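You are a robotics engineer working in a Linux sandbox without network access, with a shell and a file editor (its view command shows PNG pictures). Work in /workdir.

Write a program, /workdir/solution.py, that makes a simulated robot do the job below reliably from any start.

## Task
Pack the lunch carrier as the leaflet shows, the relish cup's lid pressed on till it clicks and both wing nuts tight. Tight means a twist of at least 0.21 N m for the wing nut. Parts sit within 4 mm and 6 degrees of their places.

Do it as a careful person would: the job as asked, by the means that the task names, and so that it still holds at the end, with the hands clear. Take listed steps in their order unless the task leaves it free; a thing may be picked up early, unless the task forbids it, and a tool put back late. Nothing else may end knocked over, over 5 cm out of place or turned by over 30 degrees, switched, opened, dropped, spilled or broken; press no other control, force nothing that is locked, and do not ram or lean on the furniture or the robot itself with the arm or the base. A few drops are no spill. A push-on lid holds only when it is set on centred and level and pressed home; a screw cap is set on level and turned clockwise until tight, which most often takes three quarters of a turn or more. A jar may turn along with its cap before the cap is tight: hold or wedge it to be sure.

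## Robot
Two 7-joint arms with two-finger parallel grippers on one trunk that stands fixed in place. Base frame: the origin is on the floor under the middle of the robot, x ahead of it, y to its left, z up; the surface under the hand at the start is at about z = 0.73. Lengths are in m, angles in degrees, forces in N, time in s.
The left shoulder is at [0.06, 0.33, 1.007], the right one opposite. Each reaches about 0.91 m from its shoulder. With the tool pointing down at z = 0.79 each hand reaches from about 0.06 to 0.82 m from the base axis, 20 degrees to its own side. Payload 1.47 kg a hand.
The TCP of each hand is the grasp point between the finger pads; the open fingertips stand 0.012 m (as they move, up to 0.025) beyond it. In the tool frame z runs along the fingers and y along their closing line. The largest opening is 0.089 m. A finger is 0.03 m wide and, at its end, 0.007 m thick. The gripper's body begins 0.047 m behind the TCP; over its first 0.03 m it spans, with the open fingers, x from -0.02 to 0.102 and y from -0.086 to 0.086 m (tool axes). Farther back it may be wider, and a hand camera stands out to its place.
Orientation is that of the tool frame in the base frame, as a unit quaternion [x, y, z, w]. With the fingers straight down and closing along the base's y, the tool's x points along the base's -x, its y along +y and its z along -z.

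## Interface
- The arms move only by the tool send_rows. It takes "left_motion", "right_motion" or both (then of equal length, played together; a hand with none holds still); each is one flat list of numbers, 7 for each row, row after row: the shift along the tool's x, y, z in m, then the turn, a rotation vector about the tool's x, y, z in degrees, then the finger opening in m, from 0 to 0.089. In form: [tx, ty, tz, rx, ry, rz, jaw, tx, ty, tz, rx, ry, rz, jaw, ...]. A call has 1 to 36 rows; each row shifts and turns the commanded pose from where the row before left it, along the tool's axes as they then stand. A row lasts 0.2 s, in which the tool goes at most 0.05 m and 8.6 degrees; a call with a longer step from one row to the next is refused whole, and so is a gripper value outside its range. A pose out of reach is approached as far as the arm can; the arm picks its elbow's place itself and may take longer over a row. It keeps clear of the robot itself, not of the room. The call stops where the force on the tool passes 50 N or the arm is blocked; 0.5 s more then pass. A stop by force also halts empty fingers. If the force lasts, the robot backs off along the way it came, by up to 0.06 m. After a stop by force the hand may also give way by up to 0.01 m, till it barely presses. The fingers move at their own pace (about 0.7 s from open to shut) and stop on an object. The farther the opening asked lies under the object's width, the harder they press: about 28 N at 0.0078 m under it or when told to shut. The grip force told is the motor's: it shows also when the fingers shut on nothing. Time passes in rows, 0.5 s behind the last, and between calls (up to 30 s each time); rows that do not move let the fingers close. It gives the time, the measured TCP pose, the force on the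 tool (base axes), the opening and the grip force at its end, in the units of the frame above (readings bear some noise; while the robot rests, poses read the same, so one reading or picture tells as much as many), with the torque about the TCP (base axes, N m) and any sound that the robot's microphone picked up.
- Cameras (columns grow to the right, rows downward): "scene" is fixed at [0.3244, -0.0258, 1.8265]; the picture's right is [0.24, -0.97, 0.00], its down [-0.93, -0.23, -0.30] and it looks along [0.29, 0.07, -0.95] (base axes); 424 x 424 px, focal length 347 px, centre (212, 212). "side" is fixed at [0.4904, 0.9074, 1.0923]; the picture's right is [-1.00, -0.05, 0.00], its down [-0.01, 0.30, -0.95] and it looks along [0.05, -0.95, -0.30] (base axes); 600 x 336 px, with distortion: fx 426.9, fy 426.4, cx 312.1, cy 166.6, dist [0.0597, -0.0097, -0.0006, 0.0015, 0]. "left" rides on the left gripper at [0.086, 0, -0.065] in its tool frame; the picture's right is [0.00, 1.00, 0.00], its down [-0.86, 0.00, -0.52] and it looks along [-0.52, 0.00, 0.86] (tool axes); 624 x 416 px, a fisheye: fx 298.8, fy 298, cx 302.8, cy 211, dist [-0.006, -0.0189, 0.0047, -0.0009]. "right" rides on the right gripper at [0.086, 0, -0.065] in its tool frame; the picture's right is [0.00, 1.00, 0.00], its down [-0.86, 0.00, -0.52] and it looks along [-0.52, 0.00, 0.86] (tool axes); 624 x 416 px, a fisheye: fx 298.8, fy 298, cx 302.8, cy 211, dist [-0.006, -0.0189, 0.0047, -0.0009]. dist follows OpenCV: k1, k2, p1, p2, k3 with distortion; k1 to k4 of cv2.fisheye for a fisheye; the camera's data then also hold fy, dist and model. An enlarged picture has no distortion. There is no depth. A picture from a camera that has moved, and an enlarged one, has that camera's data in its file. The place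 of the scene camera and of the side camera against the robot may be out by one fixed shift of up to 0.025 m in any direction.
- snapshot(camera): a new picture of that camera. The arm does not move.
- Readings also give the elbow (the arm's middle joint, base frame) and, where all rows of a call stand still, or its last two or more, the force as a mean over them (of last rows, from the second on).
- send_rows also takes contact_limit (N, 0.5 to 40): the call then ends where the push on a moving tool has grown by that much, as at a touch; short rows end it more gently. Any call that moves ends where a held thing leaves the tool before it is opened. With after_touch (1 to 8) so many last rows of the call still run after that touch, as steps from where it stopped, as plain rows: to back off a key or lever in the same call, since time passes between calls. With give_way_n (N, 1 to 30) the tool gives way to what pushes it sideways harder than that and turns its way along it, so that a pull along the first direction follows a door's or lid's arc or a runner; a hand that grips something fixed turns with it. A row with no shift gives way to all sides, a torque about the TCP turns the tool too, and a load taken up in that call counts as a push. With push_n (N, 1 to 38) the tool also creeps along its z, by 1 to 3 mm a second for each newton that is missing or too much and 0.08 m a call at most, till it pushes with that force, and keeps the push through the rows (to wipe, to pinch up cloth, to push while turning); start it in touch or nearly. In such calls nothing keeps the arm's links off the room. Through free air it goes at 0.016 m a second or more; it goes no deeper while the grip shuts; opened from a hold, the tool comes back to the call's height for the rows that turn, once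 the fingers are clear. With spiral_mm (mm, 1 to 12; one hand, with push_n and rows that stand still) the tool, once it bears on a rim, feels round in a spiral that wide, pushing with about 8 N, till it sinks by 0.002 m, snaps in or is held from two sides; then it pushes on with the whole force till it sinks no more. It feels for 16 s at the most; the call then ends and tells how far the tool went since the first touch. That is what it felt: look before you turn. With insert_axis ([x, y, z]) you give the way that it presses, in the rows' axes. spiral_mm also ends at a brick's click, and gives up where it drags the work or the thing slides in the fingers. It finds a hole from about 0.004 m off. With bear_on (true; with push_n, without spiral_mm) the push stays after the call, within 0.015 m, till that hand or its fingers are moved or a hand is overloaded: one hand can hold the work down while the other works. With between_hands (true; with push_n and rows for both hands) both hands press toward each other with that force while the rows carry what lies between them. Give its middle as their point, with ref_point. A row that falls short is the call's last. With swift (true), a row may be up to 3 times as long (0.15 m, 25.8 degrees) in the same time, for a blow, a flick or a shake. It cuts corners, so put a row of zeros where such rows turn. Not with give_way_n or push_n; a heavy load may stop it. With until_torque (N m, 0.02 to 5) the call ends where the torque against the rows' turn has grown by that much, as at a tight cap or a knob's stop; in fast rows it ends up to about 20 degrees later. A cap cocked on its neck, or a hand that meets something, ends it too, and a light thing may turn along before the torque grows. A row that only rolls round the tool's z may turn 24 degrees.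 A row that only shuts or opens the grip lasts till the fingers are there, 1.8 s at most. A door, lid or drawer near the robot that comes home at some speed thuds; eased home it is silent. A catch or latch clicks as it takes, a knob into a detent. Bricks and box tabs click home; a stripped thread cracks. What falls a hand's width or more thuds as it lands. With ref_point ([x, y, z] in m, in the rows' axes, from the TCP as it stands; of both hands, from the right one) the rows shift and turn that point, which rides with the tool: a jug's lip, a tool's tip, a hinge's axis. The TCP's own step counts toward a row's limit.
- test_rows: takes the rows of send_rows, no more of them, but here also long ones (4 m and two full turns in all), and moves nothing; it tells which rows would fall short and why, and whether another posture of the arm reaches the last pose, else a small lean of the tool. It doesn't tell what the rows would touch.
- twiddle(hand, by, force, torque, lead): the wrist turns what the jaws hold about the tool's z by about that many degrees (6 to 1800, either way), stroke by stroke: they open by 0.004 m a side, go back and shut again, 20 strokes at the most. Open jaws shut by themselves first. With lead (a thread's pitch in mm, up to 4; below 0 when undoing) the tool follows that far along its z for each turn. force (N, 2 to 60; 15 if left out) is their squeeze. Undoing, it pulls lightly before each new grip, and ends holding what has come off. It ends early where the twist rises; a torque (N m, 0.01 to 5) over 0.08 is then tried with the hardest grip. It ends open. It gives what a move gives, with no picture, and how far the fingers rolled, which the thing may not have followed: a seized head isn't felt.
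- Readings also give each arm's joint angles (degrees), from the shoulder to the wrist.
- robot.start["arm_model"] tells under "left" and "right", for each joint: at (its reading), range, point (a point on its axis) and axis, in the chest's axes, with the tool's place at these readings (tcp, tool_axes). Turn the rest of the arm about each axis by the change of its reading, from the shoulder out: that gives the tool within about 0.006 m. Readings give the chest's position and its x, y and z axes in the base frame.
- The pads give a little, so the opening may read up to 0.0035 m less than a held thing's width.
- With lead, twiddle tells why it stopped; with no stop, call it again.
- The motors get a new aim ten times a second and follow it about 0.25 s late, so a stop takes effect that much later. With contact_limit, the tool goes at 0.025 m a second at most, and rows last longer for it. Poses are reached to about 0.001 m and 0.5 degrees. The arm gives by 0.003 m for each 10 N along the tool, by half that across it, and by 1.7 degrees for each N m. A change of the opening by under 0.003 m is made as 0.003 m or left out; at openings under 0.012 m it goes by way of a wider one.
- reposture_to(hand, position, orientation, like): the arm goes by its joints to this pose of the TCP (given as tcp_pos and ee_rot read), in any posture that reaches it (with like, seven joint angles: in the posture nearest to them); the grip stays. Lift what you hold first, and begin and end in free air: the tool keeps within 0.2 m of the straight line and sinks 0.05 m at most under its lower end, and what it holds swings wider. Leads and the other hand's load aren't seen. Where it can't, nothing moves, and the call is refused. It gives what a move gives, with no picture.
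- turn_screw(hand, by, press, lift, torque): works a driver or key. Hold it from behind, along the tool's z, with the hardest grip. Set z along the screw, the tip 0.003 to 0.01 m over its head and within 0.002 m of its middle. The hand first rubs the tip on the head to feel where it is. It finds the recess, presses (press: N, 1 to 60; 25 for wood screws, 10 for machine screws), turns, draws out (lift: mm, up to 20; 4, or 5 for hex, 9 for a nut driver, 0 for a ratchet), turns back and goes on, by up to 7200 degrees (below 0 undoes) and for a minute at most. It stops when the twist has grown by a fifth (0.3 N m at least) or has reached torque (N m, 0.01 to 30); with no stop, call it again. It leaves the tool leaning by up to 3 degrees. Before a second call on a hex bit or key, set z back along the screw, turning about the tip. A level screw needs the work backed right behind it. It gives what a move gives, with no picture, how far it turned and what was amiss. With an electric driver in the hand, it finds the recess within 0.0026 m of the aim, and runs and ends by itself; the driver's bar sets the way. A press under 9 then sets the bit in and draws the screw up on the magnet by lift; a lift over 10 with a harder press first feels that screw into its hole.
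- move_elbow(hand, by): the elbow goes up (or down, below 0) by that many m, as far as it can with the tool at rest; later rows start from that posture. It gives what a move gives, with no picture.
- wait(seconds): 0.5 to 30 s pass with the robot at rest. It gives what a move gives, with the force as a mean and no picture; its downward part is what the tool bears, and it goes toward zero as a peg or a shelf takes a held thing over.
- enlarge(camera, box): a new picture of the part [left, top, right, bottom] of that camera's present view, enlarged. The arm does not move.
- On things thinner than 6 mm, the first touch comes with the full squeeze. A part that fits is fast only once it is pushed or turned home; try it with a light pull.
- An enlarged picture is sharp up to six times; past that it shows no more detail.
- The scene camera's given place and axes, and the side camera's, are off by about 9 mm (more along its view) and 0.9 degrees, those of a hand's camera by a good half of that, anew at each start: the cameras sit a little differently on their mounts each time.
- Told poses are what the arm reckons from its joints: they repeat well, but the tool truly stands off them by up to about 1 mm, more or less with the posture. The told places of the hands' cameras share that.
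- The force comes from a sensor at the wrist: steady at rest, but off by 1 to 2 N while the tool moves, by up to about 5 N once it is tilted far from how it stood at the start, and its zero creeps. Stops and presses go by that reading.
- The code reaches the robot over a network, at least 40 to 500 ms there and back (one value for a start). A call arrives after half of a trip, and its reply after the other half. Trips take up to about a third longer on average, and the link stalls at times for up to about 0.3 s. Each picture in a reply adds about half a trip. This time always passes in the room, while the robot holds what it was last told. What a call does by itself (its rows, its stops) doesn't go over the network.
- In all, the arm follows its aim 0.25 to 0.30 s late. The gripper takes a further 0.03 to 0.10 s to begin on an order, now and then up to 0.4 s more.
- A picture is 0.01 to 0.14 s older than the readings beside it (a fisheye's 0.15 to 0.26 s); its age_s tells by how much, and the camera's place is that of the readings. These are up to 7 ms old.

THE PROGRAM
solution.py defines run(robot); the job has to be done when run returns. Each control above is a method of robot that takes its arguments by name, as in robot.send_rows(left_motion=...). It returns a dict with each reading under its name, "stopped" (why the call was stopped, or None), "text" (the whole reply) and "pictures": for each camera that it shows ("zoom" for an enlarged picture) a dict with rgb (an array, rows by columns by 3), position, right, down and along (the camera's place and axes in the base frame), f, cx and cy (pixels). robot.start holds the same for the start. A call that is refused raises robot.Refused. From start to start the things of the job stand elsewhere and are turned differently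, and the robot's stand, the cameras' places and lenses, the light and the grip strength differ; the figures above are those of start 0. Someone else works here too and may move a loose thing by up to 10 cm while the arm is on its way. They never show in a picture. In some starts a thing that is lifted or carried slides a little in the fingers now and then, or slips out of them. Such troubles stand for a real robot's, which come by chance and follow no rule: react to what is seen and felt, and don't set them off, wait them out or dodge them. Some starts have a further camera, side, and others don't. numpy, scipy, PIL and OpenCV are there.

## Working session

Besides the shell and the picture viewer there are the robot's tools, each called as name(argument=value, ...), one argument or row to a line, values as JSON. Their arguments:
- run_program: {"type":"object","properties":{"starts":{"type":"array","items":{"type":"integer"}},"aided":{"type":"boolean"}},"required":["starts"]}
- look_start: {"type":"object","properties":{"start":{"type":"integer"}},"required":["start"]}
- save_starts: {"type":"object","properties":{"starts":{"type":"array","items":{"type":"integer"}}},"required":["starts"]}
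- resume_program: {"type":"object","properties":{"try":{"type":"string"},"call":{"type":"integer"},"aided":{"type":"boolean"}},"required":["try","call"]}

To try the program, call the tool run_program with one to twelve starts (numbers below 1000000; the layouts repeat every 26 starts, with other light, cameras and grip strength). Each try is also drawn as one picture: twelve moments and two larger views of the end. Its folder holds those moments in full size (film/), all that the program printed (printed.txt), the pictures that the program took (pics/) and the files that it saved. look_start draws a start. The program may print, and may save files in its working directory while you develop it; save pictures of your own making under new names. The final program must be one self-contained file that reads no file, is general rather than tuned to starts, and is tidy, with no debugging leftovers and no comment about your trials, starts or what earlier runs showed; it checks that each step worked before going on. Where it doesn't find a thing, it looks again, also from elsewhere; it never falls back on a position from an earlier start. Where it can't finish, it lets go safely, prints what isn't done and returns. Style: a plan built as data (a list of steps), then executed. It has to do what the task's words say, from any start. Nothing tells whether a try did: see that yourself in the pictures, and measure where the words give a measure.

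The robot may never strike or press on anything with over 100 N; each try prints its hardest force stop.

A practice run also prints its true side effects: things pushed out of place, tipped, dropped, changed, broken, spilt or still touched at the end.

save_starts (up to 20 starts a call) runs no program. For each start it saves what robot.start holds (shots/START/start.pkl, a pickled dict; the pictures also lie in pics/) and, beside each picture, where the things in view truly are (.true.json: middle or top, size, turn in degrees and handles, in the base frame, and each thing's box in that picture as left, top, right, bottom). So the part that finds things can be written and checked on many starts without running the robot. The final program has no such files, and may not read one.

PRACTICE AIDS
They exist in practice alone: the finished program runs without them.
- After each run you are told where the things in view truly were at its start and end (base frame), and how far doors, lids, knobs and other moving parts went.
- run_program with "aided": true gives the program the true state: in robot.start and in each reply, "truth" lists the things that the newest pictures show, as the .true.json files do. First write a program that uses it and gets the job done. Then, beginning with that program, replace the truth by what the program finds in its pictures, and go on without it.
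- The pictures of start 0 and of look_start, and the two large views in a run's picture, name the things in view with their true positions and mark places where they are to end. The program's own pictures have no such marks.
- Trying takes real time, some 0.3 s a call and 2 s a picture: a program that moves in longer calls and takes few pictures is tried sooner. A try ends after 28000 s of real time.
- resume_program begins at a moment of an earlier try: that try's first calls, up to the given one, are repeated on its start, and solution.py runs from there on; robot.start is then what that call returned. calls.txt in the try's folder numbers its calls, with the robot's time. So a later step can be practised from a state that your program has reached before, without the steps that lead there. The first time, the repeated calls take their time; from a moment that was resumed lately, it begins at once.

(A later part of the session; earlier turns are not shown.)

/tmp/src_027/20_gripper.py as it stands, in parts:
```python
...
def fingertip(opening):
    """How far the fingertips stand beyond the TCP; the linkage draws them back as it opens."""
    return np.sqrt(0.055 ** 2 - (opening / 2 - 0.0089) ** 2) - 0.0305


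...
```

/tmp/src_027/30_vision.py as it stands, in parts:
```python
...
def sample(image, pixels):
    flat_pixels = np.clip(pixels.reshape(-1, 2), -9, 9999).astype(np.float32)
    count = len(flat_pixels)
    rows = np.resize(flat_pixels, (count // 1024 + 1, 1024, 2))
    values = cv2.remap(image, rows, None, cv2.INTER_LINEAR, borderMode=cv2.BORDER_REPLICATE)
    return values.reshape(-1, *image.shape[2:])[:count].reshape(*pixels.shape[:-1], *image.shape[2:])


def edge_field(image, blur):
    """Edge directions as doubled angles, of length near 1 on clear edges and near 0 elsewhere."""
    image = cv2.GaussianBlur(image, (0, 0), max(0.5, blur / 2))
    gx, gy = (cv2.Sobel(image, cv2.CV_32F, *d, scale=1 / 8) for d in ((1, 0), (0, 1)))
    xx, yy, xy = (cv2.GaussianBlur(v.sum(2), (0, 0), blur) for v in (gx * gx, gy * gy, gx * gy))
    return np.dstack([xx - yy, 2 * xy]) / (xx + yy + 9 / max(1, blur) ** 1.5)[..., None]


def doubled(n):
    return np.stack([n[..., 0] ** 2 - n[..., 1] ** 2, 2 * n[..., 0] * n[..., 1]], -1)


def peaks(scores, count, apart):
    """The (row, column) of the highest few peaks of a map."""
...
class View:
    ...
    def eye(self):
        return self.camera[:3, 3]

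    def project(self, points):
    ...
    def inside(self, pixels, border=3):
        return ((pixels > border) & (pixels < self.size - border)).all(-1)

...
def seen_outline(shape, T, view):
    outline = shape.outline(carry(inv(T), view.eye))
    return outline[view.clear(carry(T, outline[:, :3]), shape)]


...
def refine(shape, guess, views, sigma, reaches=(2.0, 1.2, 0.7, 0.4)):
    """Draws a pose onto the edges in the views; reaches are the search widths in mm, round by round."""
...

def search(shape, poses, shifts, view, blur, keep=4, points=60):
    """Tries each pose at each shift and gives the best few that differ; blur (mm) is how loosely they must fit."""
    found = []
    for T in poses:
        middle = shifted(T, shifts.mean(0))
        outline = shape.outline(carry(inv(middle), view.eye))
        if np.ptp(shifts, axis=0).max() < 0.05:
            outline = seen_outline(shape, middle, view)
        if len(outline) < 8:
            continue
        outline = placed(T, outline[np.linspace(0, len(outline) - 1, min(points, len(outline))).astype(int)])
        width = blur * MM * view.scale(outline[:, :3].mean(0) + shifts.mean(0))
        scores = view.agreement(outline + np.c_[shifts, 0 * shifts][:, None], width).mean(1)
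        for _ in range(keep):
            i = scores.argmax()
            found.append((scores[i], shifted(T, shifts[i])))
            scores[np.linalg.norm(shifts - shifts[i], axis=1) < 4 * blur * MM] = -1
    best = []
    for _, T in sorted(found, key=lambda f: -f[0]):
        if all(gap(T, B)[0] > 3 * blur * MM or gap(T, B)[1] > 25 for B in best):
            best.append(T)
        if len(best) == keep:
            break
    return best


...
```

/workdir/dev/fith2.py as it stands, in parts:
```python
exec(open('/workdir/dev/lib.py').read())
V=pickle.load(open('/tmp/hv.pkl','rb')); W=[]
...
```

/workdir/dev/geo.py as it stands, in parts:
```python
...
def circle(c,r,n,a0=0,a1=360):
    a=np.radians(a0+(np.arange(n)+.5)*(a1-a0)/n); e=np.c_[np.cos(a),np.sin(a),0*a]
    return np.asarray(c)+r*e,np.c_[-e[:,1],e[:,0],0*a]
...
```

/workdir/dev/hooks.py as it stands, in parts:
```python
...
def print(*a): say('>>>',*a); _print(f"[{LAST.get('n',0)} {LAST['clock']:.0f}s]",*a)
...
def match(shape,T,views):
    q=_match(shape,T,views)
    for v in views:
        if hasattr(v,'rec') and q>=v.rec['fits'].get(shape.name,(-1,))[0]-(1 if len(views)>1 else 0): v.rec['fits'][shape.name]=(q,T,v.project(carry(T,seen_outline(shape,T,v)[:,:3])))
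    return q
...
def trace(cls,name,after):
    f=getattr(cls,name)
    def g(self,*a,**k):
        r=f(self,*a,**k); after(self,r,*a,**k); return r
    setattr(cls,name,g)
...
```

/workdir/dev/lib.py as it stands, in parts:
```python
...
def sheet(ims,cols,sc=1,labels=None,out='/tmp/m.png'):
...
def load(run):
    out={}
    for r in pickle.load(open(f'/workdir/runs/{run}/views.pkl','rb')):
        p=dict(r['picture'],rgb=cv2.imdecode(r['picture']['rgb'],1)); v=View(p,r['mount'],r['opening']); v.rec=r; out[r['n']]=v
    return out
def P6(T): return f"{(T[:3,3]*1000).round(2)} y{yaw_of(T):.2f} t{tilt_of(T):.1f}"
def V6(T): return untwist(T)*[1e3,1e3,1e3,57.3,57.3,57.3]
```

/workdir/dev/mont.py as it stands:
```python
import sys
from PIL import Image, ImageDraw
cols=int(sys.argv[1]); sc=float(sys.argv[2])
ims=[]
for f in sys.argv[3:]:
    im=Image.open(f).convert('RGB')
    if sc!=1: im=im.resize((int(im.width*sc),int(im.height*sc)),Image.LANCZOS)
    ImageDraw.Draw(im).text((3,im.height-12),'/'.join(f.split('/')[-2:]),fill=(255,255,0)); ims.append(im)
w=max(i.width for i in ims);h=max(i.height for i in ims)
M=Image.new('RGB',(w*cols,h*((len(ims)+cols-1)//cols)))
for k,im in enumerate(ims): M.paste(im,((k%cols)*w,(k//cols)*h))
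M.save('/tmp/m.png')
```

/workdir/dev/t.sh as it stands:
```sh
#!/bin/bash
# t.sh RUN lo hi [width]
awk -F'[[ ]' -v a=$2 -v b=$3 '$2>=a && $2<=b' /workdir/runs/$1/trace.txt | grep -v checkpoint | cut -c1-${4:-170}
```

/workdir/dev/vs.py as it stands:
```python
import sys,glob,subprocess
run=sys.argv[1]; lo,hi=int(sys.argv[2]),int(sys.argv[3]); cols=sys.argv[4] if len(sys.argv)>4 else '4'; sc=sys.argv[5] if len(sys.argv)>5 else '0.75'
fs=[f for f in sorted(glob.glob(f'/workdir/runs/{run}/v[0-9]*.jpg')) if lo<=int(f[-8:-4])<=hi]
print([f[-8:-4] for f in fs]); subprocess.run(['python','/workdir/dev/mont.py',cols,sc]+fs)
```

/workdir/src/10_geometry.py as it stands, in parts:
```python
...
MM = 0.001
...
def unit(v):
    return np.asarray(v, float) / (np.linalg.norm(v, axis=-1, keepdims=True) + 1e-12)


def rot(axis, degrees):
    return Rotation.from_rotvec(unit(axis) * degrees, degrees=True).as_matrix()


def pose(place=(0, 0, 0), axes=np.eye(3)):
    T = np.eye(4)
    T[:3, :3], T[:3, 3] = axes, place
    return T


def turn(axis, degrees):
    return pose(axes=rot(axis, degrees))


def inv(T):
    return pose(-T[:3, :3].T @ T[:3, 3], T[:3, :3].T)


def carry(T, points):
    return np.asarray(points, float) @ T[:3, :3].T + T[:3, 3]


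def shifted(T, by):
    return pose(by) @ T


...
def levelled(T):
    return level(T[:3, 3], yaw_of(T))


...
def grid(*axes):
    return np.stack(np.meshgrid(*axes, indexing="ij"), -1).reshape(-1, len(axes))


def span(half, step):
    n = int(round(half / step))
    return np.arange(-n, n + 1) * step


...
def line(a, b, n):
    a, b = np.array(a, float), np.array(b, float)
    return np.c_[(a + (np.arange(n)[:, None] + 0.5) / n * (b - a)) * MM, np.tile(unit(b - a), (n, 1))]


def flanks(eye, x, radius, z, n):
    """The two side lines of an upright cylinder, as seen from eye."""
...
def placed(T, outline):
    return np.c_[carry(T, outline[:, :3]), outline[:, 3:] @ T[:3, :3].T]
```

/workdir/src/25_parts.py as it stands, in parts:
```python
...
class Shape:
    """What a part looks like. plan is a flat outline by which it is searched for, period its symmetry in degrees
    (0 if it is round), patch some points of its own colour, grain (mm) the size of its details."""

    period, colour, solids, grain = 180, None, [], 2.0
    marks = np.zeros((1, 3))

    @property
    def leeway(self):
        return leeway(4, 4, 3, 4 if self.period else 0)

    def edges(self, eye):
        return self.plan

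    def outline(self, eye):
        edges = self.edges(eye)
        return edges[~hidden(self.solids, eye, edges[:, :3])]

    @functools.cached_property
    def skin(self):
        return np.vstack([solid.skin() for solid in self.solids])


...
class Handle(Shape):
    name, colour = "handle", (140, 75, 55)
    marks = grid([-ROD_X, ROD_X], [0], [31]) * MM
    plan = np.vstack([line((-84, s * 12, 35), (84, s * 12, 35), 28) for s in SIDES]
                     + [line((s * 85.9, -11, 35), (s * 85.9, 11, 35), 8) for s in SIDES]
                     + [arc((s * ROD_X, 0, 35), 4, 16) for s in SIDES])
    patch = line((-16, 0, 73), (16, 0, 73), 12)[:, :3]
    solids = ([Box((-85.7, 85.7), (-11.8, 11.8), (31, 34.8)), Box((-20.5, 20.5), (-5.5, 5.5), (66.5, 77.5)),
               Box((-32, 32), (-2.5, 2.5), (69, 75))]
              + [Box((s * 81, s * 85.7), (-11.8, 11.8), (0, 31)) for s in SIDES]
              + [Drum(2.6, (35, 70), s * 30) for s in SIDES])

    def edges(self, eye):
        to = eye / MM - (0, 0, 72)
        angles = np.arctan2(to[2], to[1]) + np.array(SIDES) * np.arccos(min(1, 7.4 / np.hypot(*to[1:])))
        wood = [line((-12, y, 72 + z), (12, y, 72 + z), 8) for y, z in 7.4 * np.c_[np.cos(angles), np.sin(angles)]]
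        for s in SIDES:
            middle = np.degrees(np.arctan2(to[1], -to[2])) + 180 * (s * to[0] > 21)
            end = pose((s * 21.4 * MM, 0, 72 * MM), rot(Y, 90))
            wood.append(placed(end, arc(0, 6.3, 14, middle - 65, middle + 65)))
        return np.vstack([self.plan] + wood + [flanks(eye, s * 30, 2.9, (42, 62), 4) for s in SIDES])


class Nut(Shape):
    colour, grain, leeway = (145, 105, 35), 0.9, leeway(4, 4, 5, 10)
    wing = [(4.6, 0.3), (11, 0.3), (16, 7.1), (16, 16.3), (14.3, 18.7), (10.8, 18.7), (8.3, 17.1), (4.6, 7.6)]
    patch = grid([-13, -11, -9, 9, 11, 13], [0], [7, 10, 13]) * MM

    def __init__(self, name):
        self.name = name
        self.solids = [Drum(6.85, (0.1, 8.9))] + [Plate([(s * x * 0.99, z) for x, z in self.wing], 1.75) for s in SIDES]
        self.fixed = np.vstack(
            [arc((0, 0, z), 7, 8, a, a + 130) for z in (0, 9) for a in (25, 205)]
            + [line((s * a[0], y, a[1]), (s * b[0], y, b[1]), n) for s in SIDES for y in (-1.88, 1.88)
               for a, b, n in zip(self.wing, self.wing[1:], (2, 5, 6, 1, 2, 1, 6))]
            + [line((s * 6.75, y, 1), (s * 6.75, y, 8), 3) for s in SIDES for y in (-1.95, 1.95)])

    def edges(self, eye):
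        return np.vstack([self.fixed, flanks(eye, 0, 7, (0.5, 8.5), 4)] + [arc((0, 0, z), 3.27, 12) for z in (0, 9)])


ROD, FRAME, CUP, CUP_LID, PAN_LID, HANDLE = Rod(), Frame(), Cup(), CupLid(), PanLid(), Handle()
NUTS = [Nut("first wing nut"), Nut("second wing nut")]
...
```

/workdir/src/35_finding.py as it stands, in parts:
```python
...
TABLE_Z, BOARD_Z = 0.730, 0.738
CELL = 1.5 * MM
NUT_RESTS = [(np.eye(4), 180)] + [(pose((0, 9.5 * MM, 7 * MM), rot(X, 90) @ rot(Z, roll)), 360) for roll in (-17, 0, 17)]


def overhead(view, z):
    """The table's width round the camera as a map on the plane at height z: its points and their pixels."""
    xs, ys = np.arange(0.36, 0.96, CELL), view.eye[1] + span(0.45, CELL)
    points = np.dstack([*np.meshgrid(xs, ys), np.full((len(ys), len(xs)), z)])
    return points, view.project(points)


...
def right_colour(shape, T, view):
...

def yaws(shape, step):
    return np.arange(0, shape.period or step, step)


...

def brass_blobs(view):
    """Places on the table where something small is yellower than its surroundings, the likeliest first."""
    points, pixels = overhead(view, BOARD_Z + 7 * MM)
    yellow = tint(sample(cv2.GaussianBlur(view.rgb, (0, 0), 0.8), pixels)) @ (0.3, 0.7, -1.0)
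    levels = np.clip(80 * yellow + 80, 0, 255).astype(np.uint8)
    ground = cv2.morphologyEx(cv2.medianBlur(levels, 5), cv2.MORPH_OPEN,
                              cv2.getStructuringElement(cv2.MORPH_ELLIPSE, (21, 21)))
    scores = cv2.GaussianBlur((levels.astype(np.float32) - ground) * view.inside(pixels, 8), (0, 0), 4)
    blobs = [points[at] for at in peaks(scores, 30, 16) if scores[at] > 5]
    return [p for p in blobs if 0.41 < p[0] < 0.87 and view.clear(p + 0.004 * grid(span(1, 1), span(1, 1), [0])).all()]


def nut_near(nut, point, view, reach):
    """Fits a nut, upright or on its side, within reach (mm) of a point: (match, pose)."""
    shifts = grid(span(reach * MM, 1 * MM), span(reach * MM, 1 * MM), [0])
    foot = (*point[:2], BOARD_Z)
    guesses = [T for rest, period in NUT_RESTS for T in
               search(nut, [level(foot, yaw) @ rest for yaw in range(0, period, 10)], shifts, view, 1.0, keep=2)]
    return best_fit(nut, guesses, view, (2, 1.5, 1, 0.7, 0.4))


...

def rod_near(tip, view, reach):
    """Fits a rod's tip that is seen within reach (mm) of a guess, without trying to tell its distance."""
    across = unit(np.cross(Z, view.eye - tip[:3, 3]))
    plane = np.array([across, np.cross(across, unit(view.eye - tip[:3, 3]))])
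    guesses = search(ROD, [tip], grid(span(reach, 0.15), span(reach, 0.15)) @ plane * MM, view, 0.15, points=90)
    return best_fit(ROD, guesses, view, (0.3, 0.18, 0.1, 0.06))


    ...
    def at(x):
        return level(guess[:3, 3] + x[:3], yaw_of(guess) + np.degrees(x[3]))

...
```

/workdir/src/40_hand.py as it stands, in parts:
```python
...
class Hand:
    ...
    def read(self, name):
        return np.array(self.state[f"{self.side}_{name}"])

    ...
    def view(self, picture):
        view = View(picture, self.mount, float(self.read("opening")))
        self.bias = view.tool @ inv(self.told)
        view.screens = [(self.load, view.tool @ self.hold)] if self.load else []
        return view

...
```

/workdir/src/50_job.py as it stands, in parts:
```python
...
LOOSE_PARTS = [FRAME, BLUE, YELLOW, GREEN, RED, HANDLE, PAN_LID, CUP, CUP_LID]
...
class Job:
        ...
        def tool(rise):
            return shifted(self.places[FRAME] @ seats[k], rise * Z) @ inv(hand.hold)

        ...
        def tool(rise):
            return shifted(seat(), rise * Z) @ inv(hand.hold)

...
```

View /tmp/m.png

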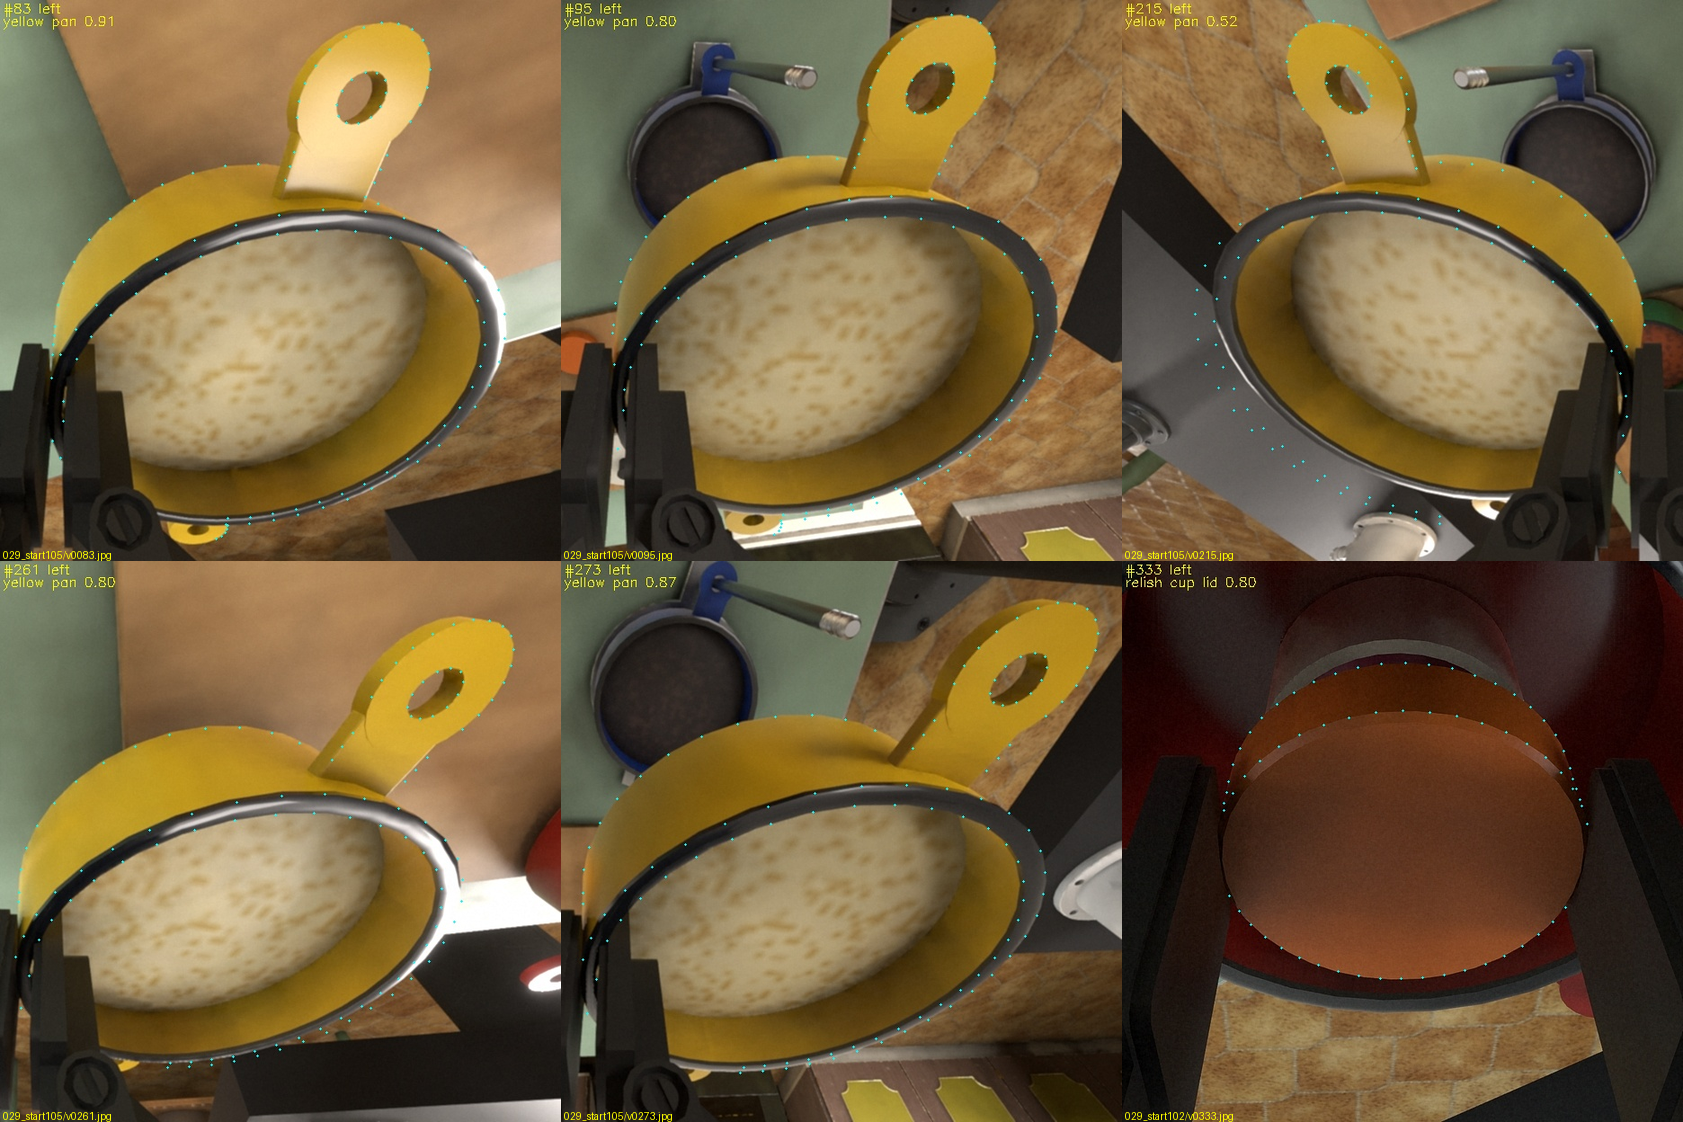

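```bash
cd /workdir && cp -r src /tmp/src_029 && cat > dev/hold1.py <<'EOF'
exec(open('/workdir/dev/lib.py').read())
import re
parts={p.name:p for p in LOOSE_PARTS+NUTS}
def best_fit2(shape, guesses, view, reaches):
    best=(0,None)
    for _ in range(4):
        fits = [refine(shape, T, [view], shape.leeway, reaches) for T in guesses]
        fit=max([(match(shape, T, [view]), T) for T in fits], key=lambda fit: fit[0], default=(0, None))
        if fit[0]<best[0]+0.01: return max(best,fit,key=lambda f:f[0])
        best,guesses=fit,[fit[1]]
    return best
def hold_fit(shape, guess, view):
    pinch=view.tool@pose((fingertip(view.opening)-5*MM)*Z)
    poses=[pinch@turn(Y,a)@turn(X,b)@inv(pinch)@guess for a,b in grid(span(18,3),span(4,4))]
    step=shape.grain
    shifts=grid(span(5*step,step),[0],span(5*step,step))*MM@view.tool[:3,:3].T
    guesses=search(shape,poses,shifts,view,step/2,keep=4)
    return best_fit2(shape,[guess]+guesses,view,shape.grain*np.array([2,1.5,1,.6,.35,.2]))
for run in sys.argv[1:]:
    V=load(run); tr=open(f'/workdir/runs/{run}/trace.txt').read()
    ns=[int(m) for m in re.findall(r'\[(\d+) \d+s\] hold vs',tr)]+([141,142] if '102' in run else [])
    for n in ns:
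        v=V[n]; name=list(v.rec['fits'])[0]; p=parts[name]; g=v.tool@v.rec['hold']; v.screens=[]
        t=time.time(); q,T=hold_fit(p,g,v); q0,T0,_=v.rec['fits'][name]
        d=V6(inv(T0)@T)
        if abs(q-q0)>.03 or np.abs(d[:3]).max()>.3 or n==ns[0]: print(run[-3:],n,name,f'old {q0:.2f} new {q:.2f}','new-old',d,'slide',V6(inv(g)@T),f'{time.time()-t:.1f}s')
EOF
python dev/hold1.py 029_start102 029_start105 029_start100 029_start103
```

```text
102 38 blue pan old 0.84 new 0.84 new-old [ 0.   -0.04 -0.04 -0.03  0.01 -0.01] slide [-0.33  0.69 -1.    0.67 -0.03 -0.34] 0.4s
102 141 green pan old 0.34 new 0.86 new-old [-0.1  -0.1  -7.91  2.65 -0.51 -3.42] slide [ 0.23  1.6  -8.72  2.38  0.08 -1.19] 0.4s
102 142 green pan old 0.40 new 0.85 new-old [ 0.93 -7.51 -7.61  1.95 -1.13  2.8 ] slide [ 0.2   1.57 -8.75  2.37  0.08 -1.19] 0.3s
105 42 blue pan old 0.86 new 0.86 new-old [-0.   -0.01  0.    0.01 -0.    0.01] slide [ 0.4   1.89 -0.93  0.8  -0.01  0.69] 0.3s
105 95 yellow pan old 0.80 new 0.89 new-old [-0.54  1.08 -1.47  0.66  1.01  0.44] slide [-0.69 -0.51 -3.68 -0.67 -0.08 -2.06] 0.3s
105 215 yellow pan old 0.52 new 0.91 new-old [ 2.19  0.77 -6.07 -1.4  -3.79 -0.38] slide [ 0.32 -1.33 -8.38 -1.84 -0.39  0.14] 0.3s
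105 261 yellow pan old 0.80 new 0.89 new-old [-0.73 -0.45 -1.87 -1.22  1.19 -0.05] slide [ 0.92 -1.99 -2.98 -2.86 -1.06 -0.1 ] 0.3s
100 40 blue pan old 0.86 new 0.86 new-old [-0.    0.   -0.    0.01 -0.    0.  ] slide [ 0.45 -0.61 -0.44 -0.74 -0.05 -0.71] 0.3s
103 39 blue pan old 0.85 new 0.85 new-old [-0.24  0.64 -0.65  0.47  0.35  0.24] slide [ 0.59 -0.43 -0.83  0.07  0.21 -0.76] 0.4s
```

```bash
cd /workdir && cat > dev/mc1.py <<'EOF'
exec(open('/workdir/dev/lib.py').read())
import re,collections
parts={p.name:p for p in LOOSE_PARTS+NUTS}
def best_fit2(shape, guesses, view, reaches):
    best=(0,None)
    for _ in range(4):
        fits = [refine(shape, T, [view], shape.leeway, reaches) for T in guesses]
        fit=max([(match(shape, T, [view]), T) for T in fits], key=lambda fit: fit[0], default=(0, None))
        if fit[0]<best[0]+0.01: return max(best,fit,key=lambda f:f[0])
        best,guesses=fit,[fit[1]]
    return best
def near2(shape, guess, view, reach, any_yaw=False,blur=.5,keep=4,points=120):
    step = min(reach / 4, shape.grain)
    angles = [0] if not shape.period else span(90, 5) if any_yaw else span(reach, reach / 3)
    turns = [pose(guess[:3, 3], rot(Z, a) @ guess[:3, :3]) for a in angles]
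    shifts = grid(span(reach, step), span(reach, step), [0]) * MM
    guesses = search(shape, turns, shifts, view, step*blur, keep=keep,points=points)
    return best_fit2(shape, [guess] + guesses, view, shape.grain * np.array([1.5, 1, 0.6, 0.35, 0.2]))
rng=np.random.default_rng(0); res=collections.defaultdict(list)
for run in sys.argv[1:]:
    V=load(run); tr=open(f'/workdir/runs/{run}/trace.txt').read()
    for n,name in re.findall(r'\[(\d+) \d+s\] sight ([a-z ]+) \[',tr):
        v=V[int(n)]; p=parts[name]; q0,T0,_=v.rec['fits'][name]
        kind='pan' if isinstance(p,Pan) else ('nut up' if T0[2,3]>.9 else 'nut lying') if p in NUTS else name
        if q0<.65 or (kind=='nut up' and rng.random()<.5): continue
        g=pose(T0[:3,3]+rng.uniform(-1,1,3)*[3,3,1.5]*MM, rot(Z,rng.uniform(-6,6) if p in NUTS else rng.uniform(-3,3))@(levelled(T0)[:3,:3] if kind!='nut lying' else T0[:3,:3]))
        for tag,f in (('old',near_fit),('new',near2),('new1',lambda *a: near2(*a,blur=1,points=60))):
            v.fields={}; t=time.time(); q,T=f(p,g,v,5); d=np.linalg.norm((T-T0)[:3,3])*1000
            res[kind,tag].append((q-q0,d,time.time()-t))
    del V
for k in sorted(res):
    a=np.array(res[k]); print(k,len(a),'bad',(a[:,0]<-.08).sum(),'better',(a[:,0]>.04).sum(),'dq %.3f'%a[:,0].mean(),'d med %.2f max %.2f'%(np.median(a[:,1]),a[:,1].max()),'t %.2f'%a[:,2].mean())
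EOF
python dev/mc1.py 029_start100 029_start101 029_start103 029_start104
```

```text
('handle', 'new') 12 bad 0 better 0 dq -0.000 d med 0.05 max 0.61 t 0.19
('handle', 'new1') 12 bad 0 better 0 dq -0.001 d med 0.04 max 0.57 t 0.19
('handle', 'old') 12 bad 0 better 0 dq -0.001 d med 0.04 max 0.58 t 0.14
('nut lying', 'new') 34 bad 0 better 0 dq -0.001 d med 0.06 max 1.73 t 0.19
('nut lying', 'new1') 34 bad 0 better 0 dq -0.002 d med 0.07 max 0.52 t 0.19
('nut lying', 'old') 34 bad 0 better 0 dq -0.003 d med 0.09 max 0.52 t 0.15
('nut up', 'new') 72 bad 0 better 0 dq -0.003 d med 0.06 max 3.08 t 0.19
('nut up', 'new1') 72 bad 6 better 0 dq -0.040 d med 0.06 max 10.77 t 0.20
('nut up', 'old') 72 bad 18 better 0 dq -0.096 d med 0.07 max 7.09 t 0.15
('pan', 'new') 64 bad 12 better 0 dq -0.050 d med 0.01 max 2.96 t 0.18
('pan', 'new1') 64 bad 12 better 0 dq -0.052 d med 0.01 max 2.96 t 0.20
('pan', 'old') 64 bad 12 better 0 dq -0.052 d med 0.01 max 2.96 t 0.15
('pan lid', 'new') 12 bad 0 better 0 dq -0.001 d med 0.02 max 0.06 t 0.15
('pan lid', 'new1') 12 bad 0 better 0 dq -0.001 d med 0.02 max 0.06 t 0.16
('pan lid', 'old') 12 bad 0 better 0 dq -0.002 d med 0.02 max 0.05 t 0.12
('relish cup', 'new') 20 bad 8 better 0 dq -0.106 d med 0.02 max 0.07 t 0.16
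('relish cup', 'new1') 20 bad 8 better 0 dq -0.106 d med 0.01 max 0.11 t 0.17
('relish cup', 'old') 20 bad 8 better 0 dq -0.106 d med 0.01 max 0.07 t 0.13
('relish cup lid', 'new') 20 bad 0 better 0 dq -0.002 d med 0.02 max 0.07 t 0.15
('relish cup lid', 'new1') 20 bad 0 better 0 dq -0.002 d med 0.02 max 0.07 t 0.17
('relish cup lid', 'old') 20 bad 0 better 0 dq -0.002 d med 0.02 max 0.07 t 0.13
```

```bash
cd /workdir && dev/t.sh 029_start102 432 520 | cut -c1-150; python dev/vs.py 029_start102 440 515 3 1
```

```text
[432 661s] SOUND ['heard: thud'] []
[432 661s] stop: stopped in row 7 (right hand): the held thing left the tool; the commanded pose is now the measured one
[432 661s] >>> Could not thread the handle on the rods: the right arm was stopped: stopped in row 7 (right hand): the held thing left the tool; the co
[432 661s] #### look over the table and find the frame
[440 674s] survey l (0.62, 0.29) handle:0.31 known 8
[446 684s] survey r (0.62, 0.29)  known 8
[451 691s] follow red pan [580.9  33.1 852.7] y-2.2 t3.1 q0.00 frame [580.7  33.  730.5] y177.9 t0.0
[452 691s] follow red pan [580.4  35.1 850.1] y-2.0 t0.5 q0.75 frame [580.2  35.  730.5] y178.1 t0.0
[452 691s] #### thread the handle on the rods
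[456 699s] survey r (0.62, 0.29) handle:0.13 known 8
[462 709s] survey l (0.62, 0.29) handle:0.35 known 8
[466 715s] survey l (0.62, 0.08) handle:0.36 known 8
[473 730s] survey r (0.62, 0.08) handle:0.28 known 8
[477 737s] survey r (0.62, 0.48) handle:0.31 known 8
[483 747s] survey l (0.62, 0.48) handle:0.13 known 8
[487 754s] survey l (0.52, 0.18) handle:0.21 known 8
[493 765s] survey r (0.52, 0.18) handle:0.27 known 8
[497 771s] survey r (0.52, 0.4) handle:0.08 known 8
[503 780s] survey l (0.52, 0.4) handle:0.27 known 8
[507 786s] survey l (0.68, 0.2) handle:0.27 known 8
[513 798s] survey r (0.68, 0.2) handle:0.31 known 8
[513 798s] >>> Could not thread the handle on the rods: the handle is nowhere to be seen.
[513 798s] #### look over the table and find the frame
[519 810s] survey l (0.62, 0.29) handle:0.29 known 8
['0440', '0446', '0450', '0451', '0452', '0456', '0462', '0466', '0473', '0477', '0483', '0487', '0493', '0497', '0503', '0507', '0513']
```

View /tmp/m.png

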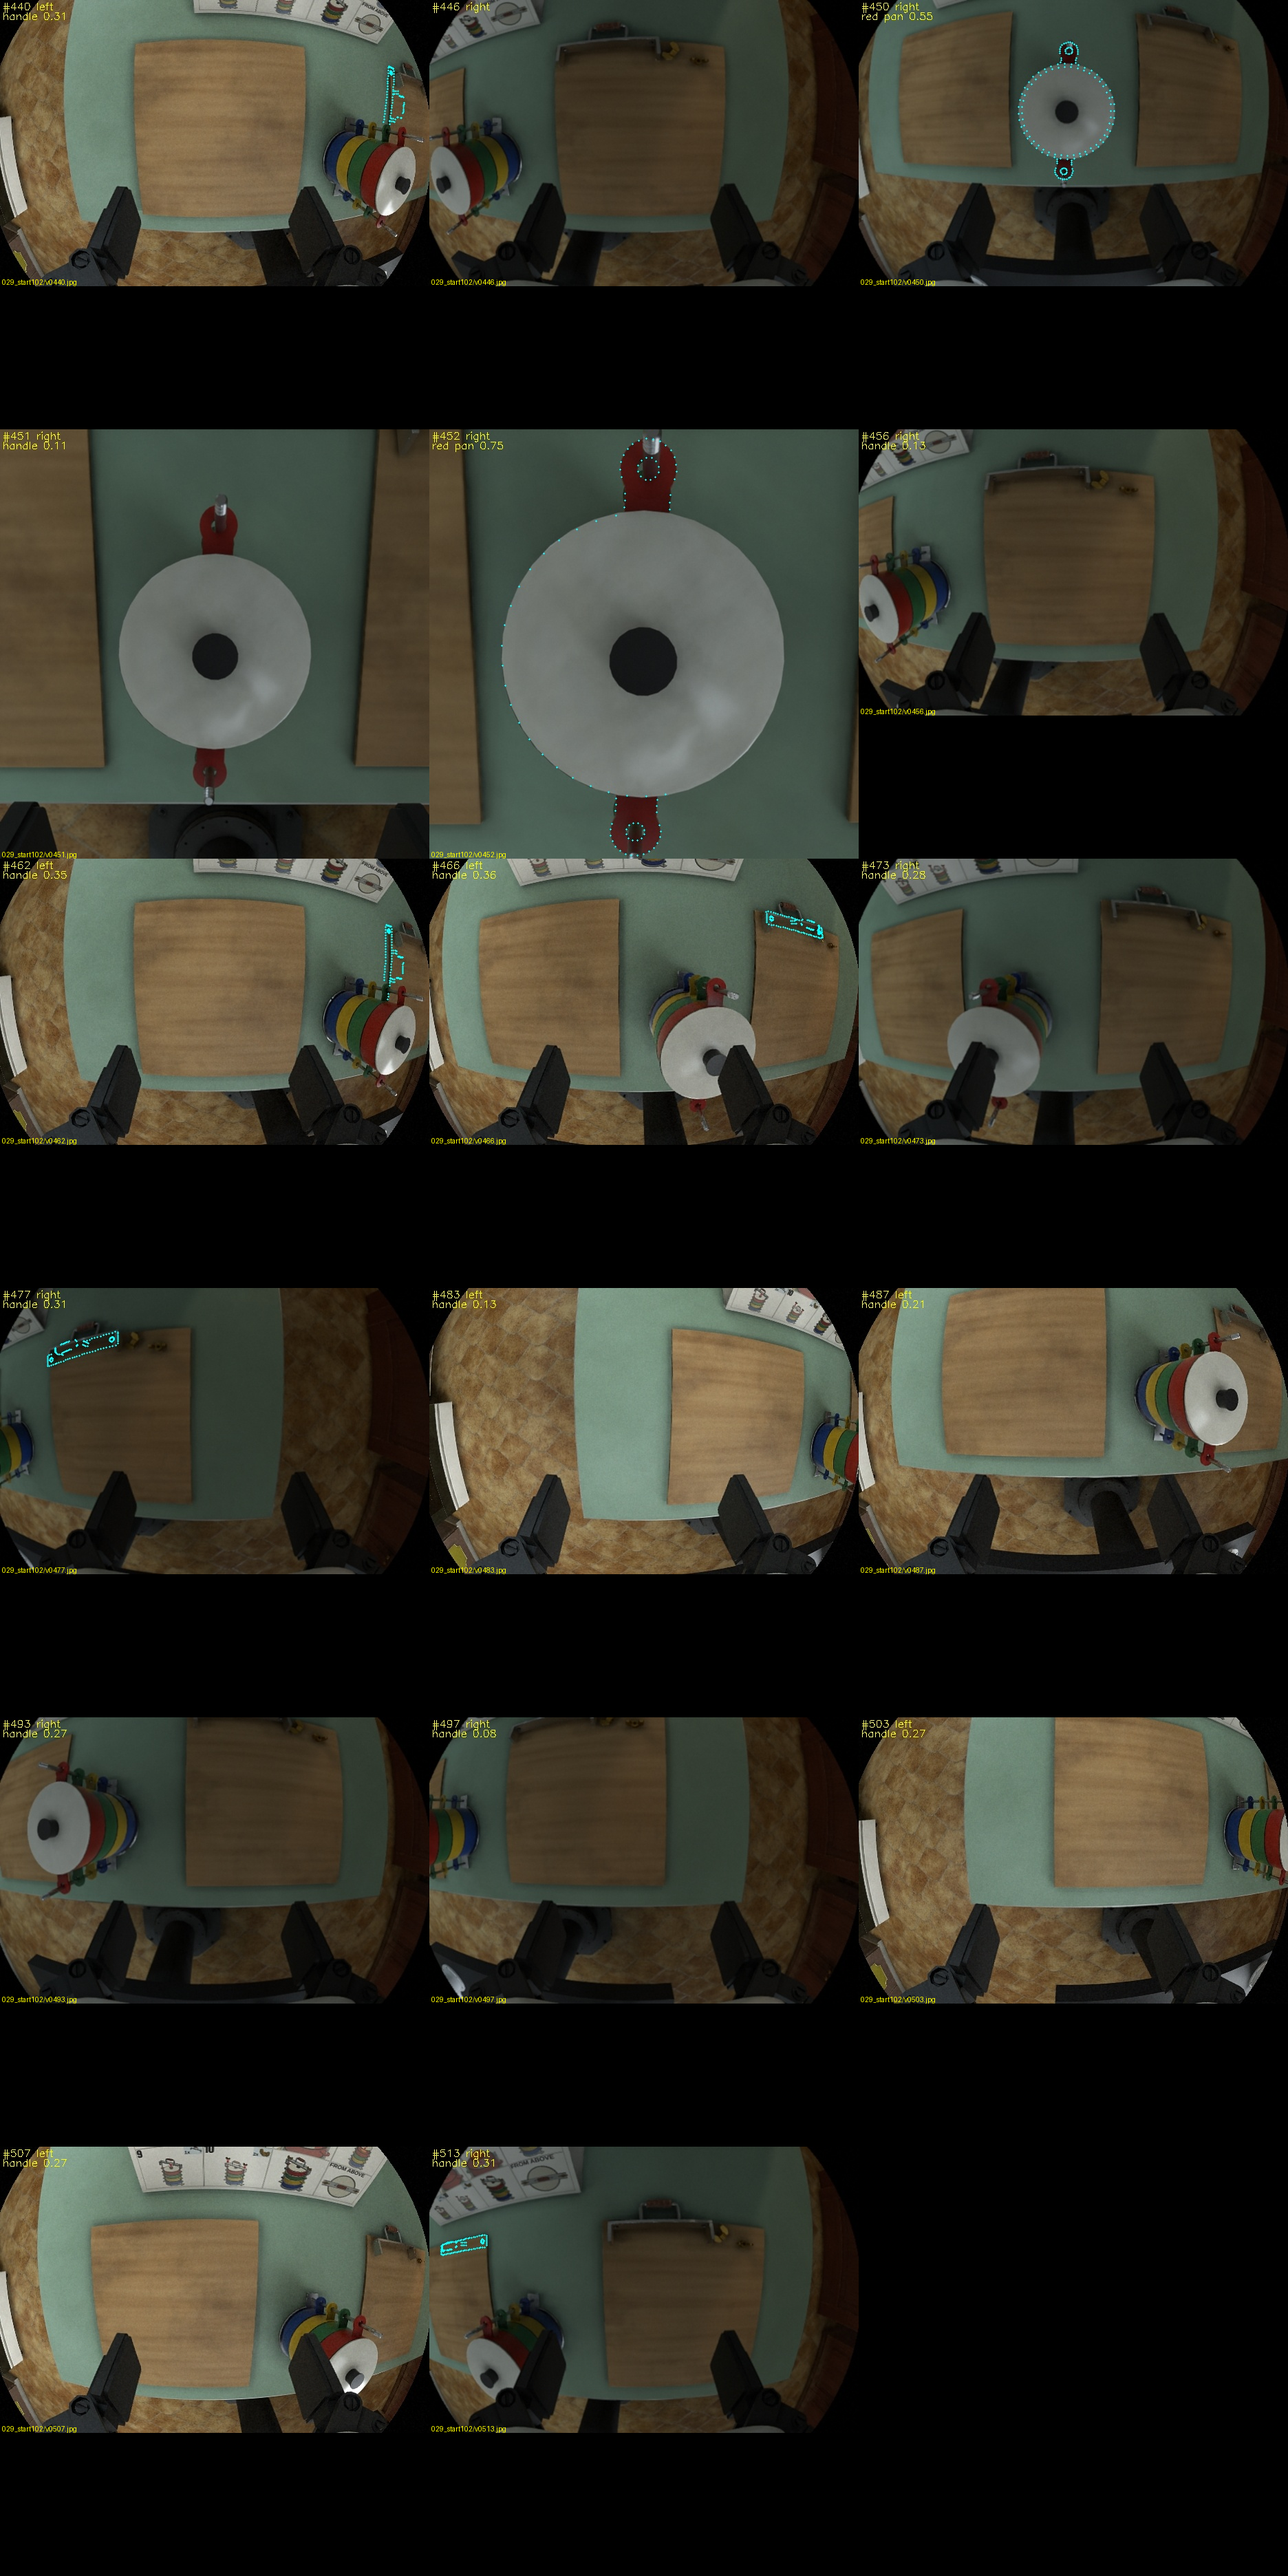

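```bash
cd /workdir && python - <<'EOF'
import re
def sub(path, old, new, count=1):
    s=open(path).read(); assert s.count(old)>=1, (path, old[:60]); 
    assert count!=1 or s.count(old)==1, ('many', path, old[:60])
    open(path,'w').write(s.replace(old,new))
P='src/25_parts.py'
sub(P,'''    """What a part looks like. plan is a flat outline by which it is searched for, period its symmetry in degrees
    (0 if it is round), patch some points of its own colour, grain (mm) the size of its details."""

    period, colour, solids, grain = 180, None, [], 2.0
''','''    """What a part looks like. plan is a flat outline by which it is searched for, period its symmetry in degrees
    (0 if it is round), patch some points of its own colour, grain (mm) the size of its details, and lying the
    poses in which it can rest on a level top other than upright."""

    period, colour, solids, grain, lying = 180, None, [], 2.0, []
''')
sub(P,'''    name, colour = "handle", (140, 75, 55)
''','''    name, colour = "handle", (140, 75, 55)
    lying = [pose((0, 35 * MM, 12 * MM), rot(X, 90))]
''')
sub(P,'''        return np.vstack([self.plan] + wood + [flanks(eye, s * 30, 2.9, (42, 62), 4) for s in SIDES])
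''','''        face = np.sign(to[1]) * 11.9
        side = [line((-79, face, 31), (79, face, 31), 20)] + [line((s * x, face, 2), (s * x, face, 29), 6)
                                                              for s in SIDES for x in (81.9, 85.9)]
        posts = [flanks(eye, s * 30, 2.9, (42, 62), 4) for s in SIDES]
        return np.vstack([self.plan] + wood + posts + (side if abs(unit(to)[1]) > 0.6 else []))
''')
sub(P,'''    colour, grain, leeway = (145, 105, 35), 0.9, leeway(4, 4, 5, 10)
''','''    colour, grain, leeway = (145, 105, 35), 0.9, leeway(4, 4, 5, 10)
    lying = [pose((0, 9.5 * MM, 7 * MM), rot(X, 90) @ rot(Z, roll)) for roll in (-17, 0, 17)]
''')
V='src/30_vision.py'
sub(V,'keep=4, points=60):','keep=4, points=100):')
F='src/35_finding.py'
sub(F,'''NUT_RESTS = [(np.eye(4), 180)] + [(pose((0, 9.5 * MM, 7 * MM), rot(X, 90) @ rot(Z, roll)), 360) for roll in (-17, 0, 17)]
''','''UPRIGHT = np.eye(4)
''')
s=open(F).read()
a=s.index('def yaws('); b=s.index('def brass_blobs')
s=s[:a]+'''def turned(shape, rest, step):
    """A way to rest, in each of the directions that look different."""
    period = (shape.period or step) if rest is UPRIGHT else 360
    return [turn(Z, yaw) @ rest for yaw in np.arange(0, period, step)]


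def best_fit(shape, guesses, view, reaches):
    """The best of the guesses once each is drawn onto the picture, the earlier one if in doubt: (match, pose)."""
    best = 0, None
    while guesses:
        before = best
        for T in guesses:
            T = refine(shape, T, [view], shape.leeway, reaches)
            if (score := match(shape, T, [view])) > best[0] + 0.015:
                best = score, T
        guesses = [] if best is before else [best[1]]
    return best


def spot(shape, view, z, rest=UPRIGHT):
    """Searches a whole picture for a part that rests at about the height z: (match, pose)."""
    plan = shape.plan if rest is UPRIGHT else shape.outline(carry(inv(rest), Z))
    heights = carry(rest, plan[:, :3])[:, 2]
    layers, maps = np.round(heights / 0.012), {}
    for layer in np.unique(layers):
        points, pixels = overhead(view, z + heights[layers == layer].mean())
        maps[layer] = edge_field(sample(view.image, pixels), 1.5) * view.inside(pixels)[..., None]
    half, scores = int(0.1 / CELL), -1
    for T in turned(shape, rest, 5):
        total = 0
        for layer, edges in maps.items():
            outline = placed(T, plan[layers == layer])
            column, row = np.round(outline[:, :2] / CELL).astype(int).T + half
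            stencil = np.zeros((2 * half + 1, 2 * half + 1, 2), np.float32)
            np.add.at(stencil, (row, column), -doubled(outline[:, 3:5]) / len(plan))
            total += sum(cv2.filter2D(edges[..., k], -1, stencil[..., k], borderType=cv2.BORDER_CONSTANT) for k in (0, 1))
        scores = np.maximum(scores, total)
    shifts = grid(span(3 * MM, 1.5 * MM), span(3 * MM, 1.5 * MM), [0])
    guesses = [T for at in peaks(scores, 6, 16) for T in
               search(shape, [shifted(T, (*points[at][:2], z)) for T in turned(shape, rest, 4)], shifts, view, 1.5, keep=1)]
    return best_fit(shape, [T for T in guesses if right_colour(shape, T, view)], view, (4, 3, 2, 1.5, 1))


'''+s[b:]
a=s.index('    guesses = [T for rest, period in NUT_RESTS'); b=s.index('def rod_near')
s=s[:a]+'''    guesses = [T for rest in [UPRIGHT] + nut.lying for T in
               search(nut, [shifted(T, foot) for T in turned(nut, rest, 10)], shifts, view, 1.0, keep=2, points=60)]
    return best_fit(nut, guesses, view, (2, 1.5, 1, 0.7, 0.4))


def near_fit(shape, guess, view, reach, any_yaw=False):
    """Fits a part that is within reach (mm, and as many degrees) of a guess: (match, pose)."""
    step = min(reach / 4, shape.grain)
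    angles = [0] if not shape.period else span(90, 5) if any_yaw else span(reach, reach / 3)
    turns = [pose(guess[:3, 3], rot(Z, a) @ guess[:3, :3]) for a in angles]
    shifts = grid(span(reach, step), span(reach, step), [0]) * MM
    guesses = search(shape, turns, shifts, view, step / 2)
    return best_fit(shape, [guess] + guesses, view, shape.grain * np.array([1.5, 1, 0.6, 0.35, 0.2]))


def hold_fit(shape, guess, view):
    """Fits a part in the fingers, where it may have slid or swung between the pads: (match, pose)."""
    pinch = view.tool @ pose((fingertip(view.opening) - 5 * MM) * Z)
    swung = [pinch @ turn(Y, a) @ turn(X, b) @ inv(pinch) @ guess for a, b in grid(span(18, 3), span(4, 4))]
    slides = grid(span(8, 1), [0], span(8, 1)) * shape.grain * MM @ view.tool[:3, :3].T
    guesses = search(shape, swung, slides, view, shape.grain / 2, points=60)
    return best_fit(shape, [guess] + guesses, view, shape.grain * np.array([2, 1.5, 1, 0.6, 0.35, 0.2]))


'''+s[b:]
open(F,'w').write(s)
EOF
cat > dev/lie1.py <<'EOF'
exec(open('/workdir/dev/lib.py').read())
V=load('029_start102'); ims=[]
for n in (446,456,466,473,477,513,440,487):
    v=V[n]; t=time.time(); q,T=spot(HANDLE,v,BOARD_Z,HANDLE.lying[0])
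    print(n,'%.2f'%q,T is not None and (P6(T),(T[:3,2]).round(2),carry(T,(0,0,.039))*1000),'%.1fs'%(time.time()-t))
    if T is not None and len(ims)<6:
        c=v.project(carry(T,(0,0,.04))).astype(int); big=cv2.resize(v.rgb,None,fx=4,fy=4,interpolation=cv2.INTER_CUBIC); big=np.clip(big*1.6,0,255).astype(np.uint8)
        for u,w in (v.project(carry(T,seen_outline(HANDLE,T,v)[:,:3]))+.5)*4-.5: cv2.circle(big,(int(round(u)),int(round(w))),1,(0,255,255),-1)
        x=np.clip(c[0]*4-400,0,2496-800); y=np.clip(c[1]*4-200,0,1664-400); ims.append(big[y:y+400,x:x+800])
sheet(ims,2)
EOF
python dev/lie1.py
```

```text
446 0.63 ('[ 755.57 -210.44  754.28] y91.46 t95.2', array([ 1.  ,  0.02, -0.09]), array([ 794.4 , -209.55,  750.77])) 5.7s
456 0.59 ('[ 755.75 -210.79  753.55] y91.77 t94.4', array([ 1.  ,  0.03, -0.08]), array([ 794.62, -209.6 ,  750.56])) 5.7s
466 0.00 False 5.7s
473 0.61 ('[ 754.76 -206.14  755.55] y91.65 t96.9', array([ 0.99,  0.03, -0.12]), array([ 793.47, -205.15,  750.85])) 5.6s
477 0.00 False 5.5s
513 0.59 ('[ 756.41 -209.61  753.44] y92.17 t90.5', array([ 1.  ,  0.04, -0.01]), array([ 795.38, -208.14,  753.1 ])) 5.6s
440 0.43 ('[803.05  76.29 749.13] y92.20 t90.3', array([ 1.  ,  0.04, -0.01]), array([842.02,  77.79, 748.93])) 6.0s
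487 0.51 ('[654.34 113.18 749.18] y-179.67 t100.7', array([ 0.  ,  0.98, -0.19]), array([654.38, 151.51, 741.96])) 6.0s
```

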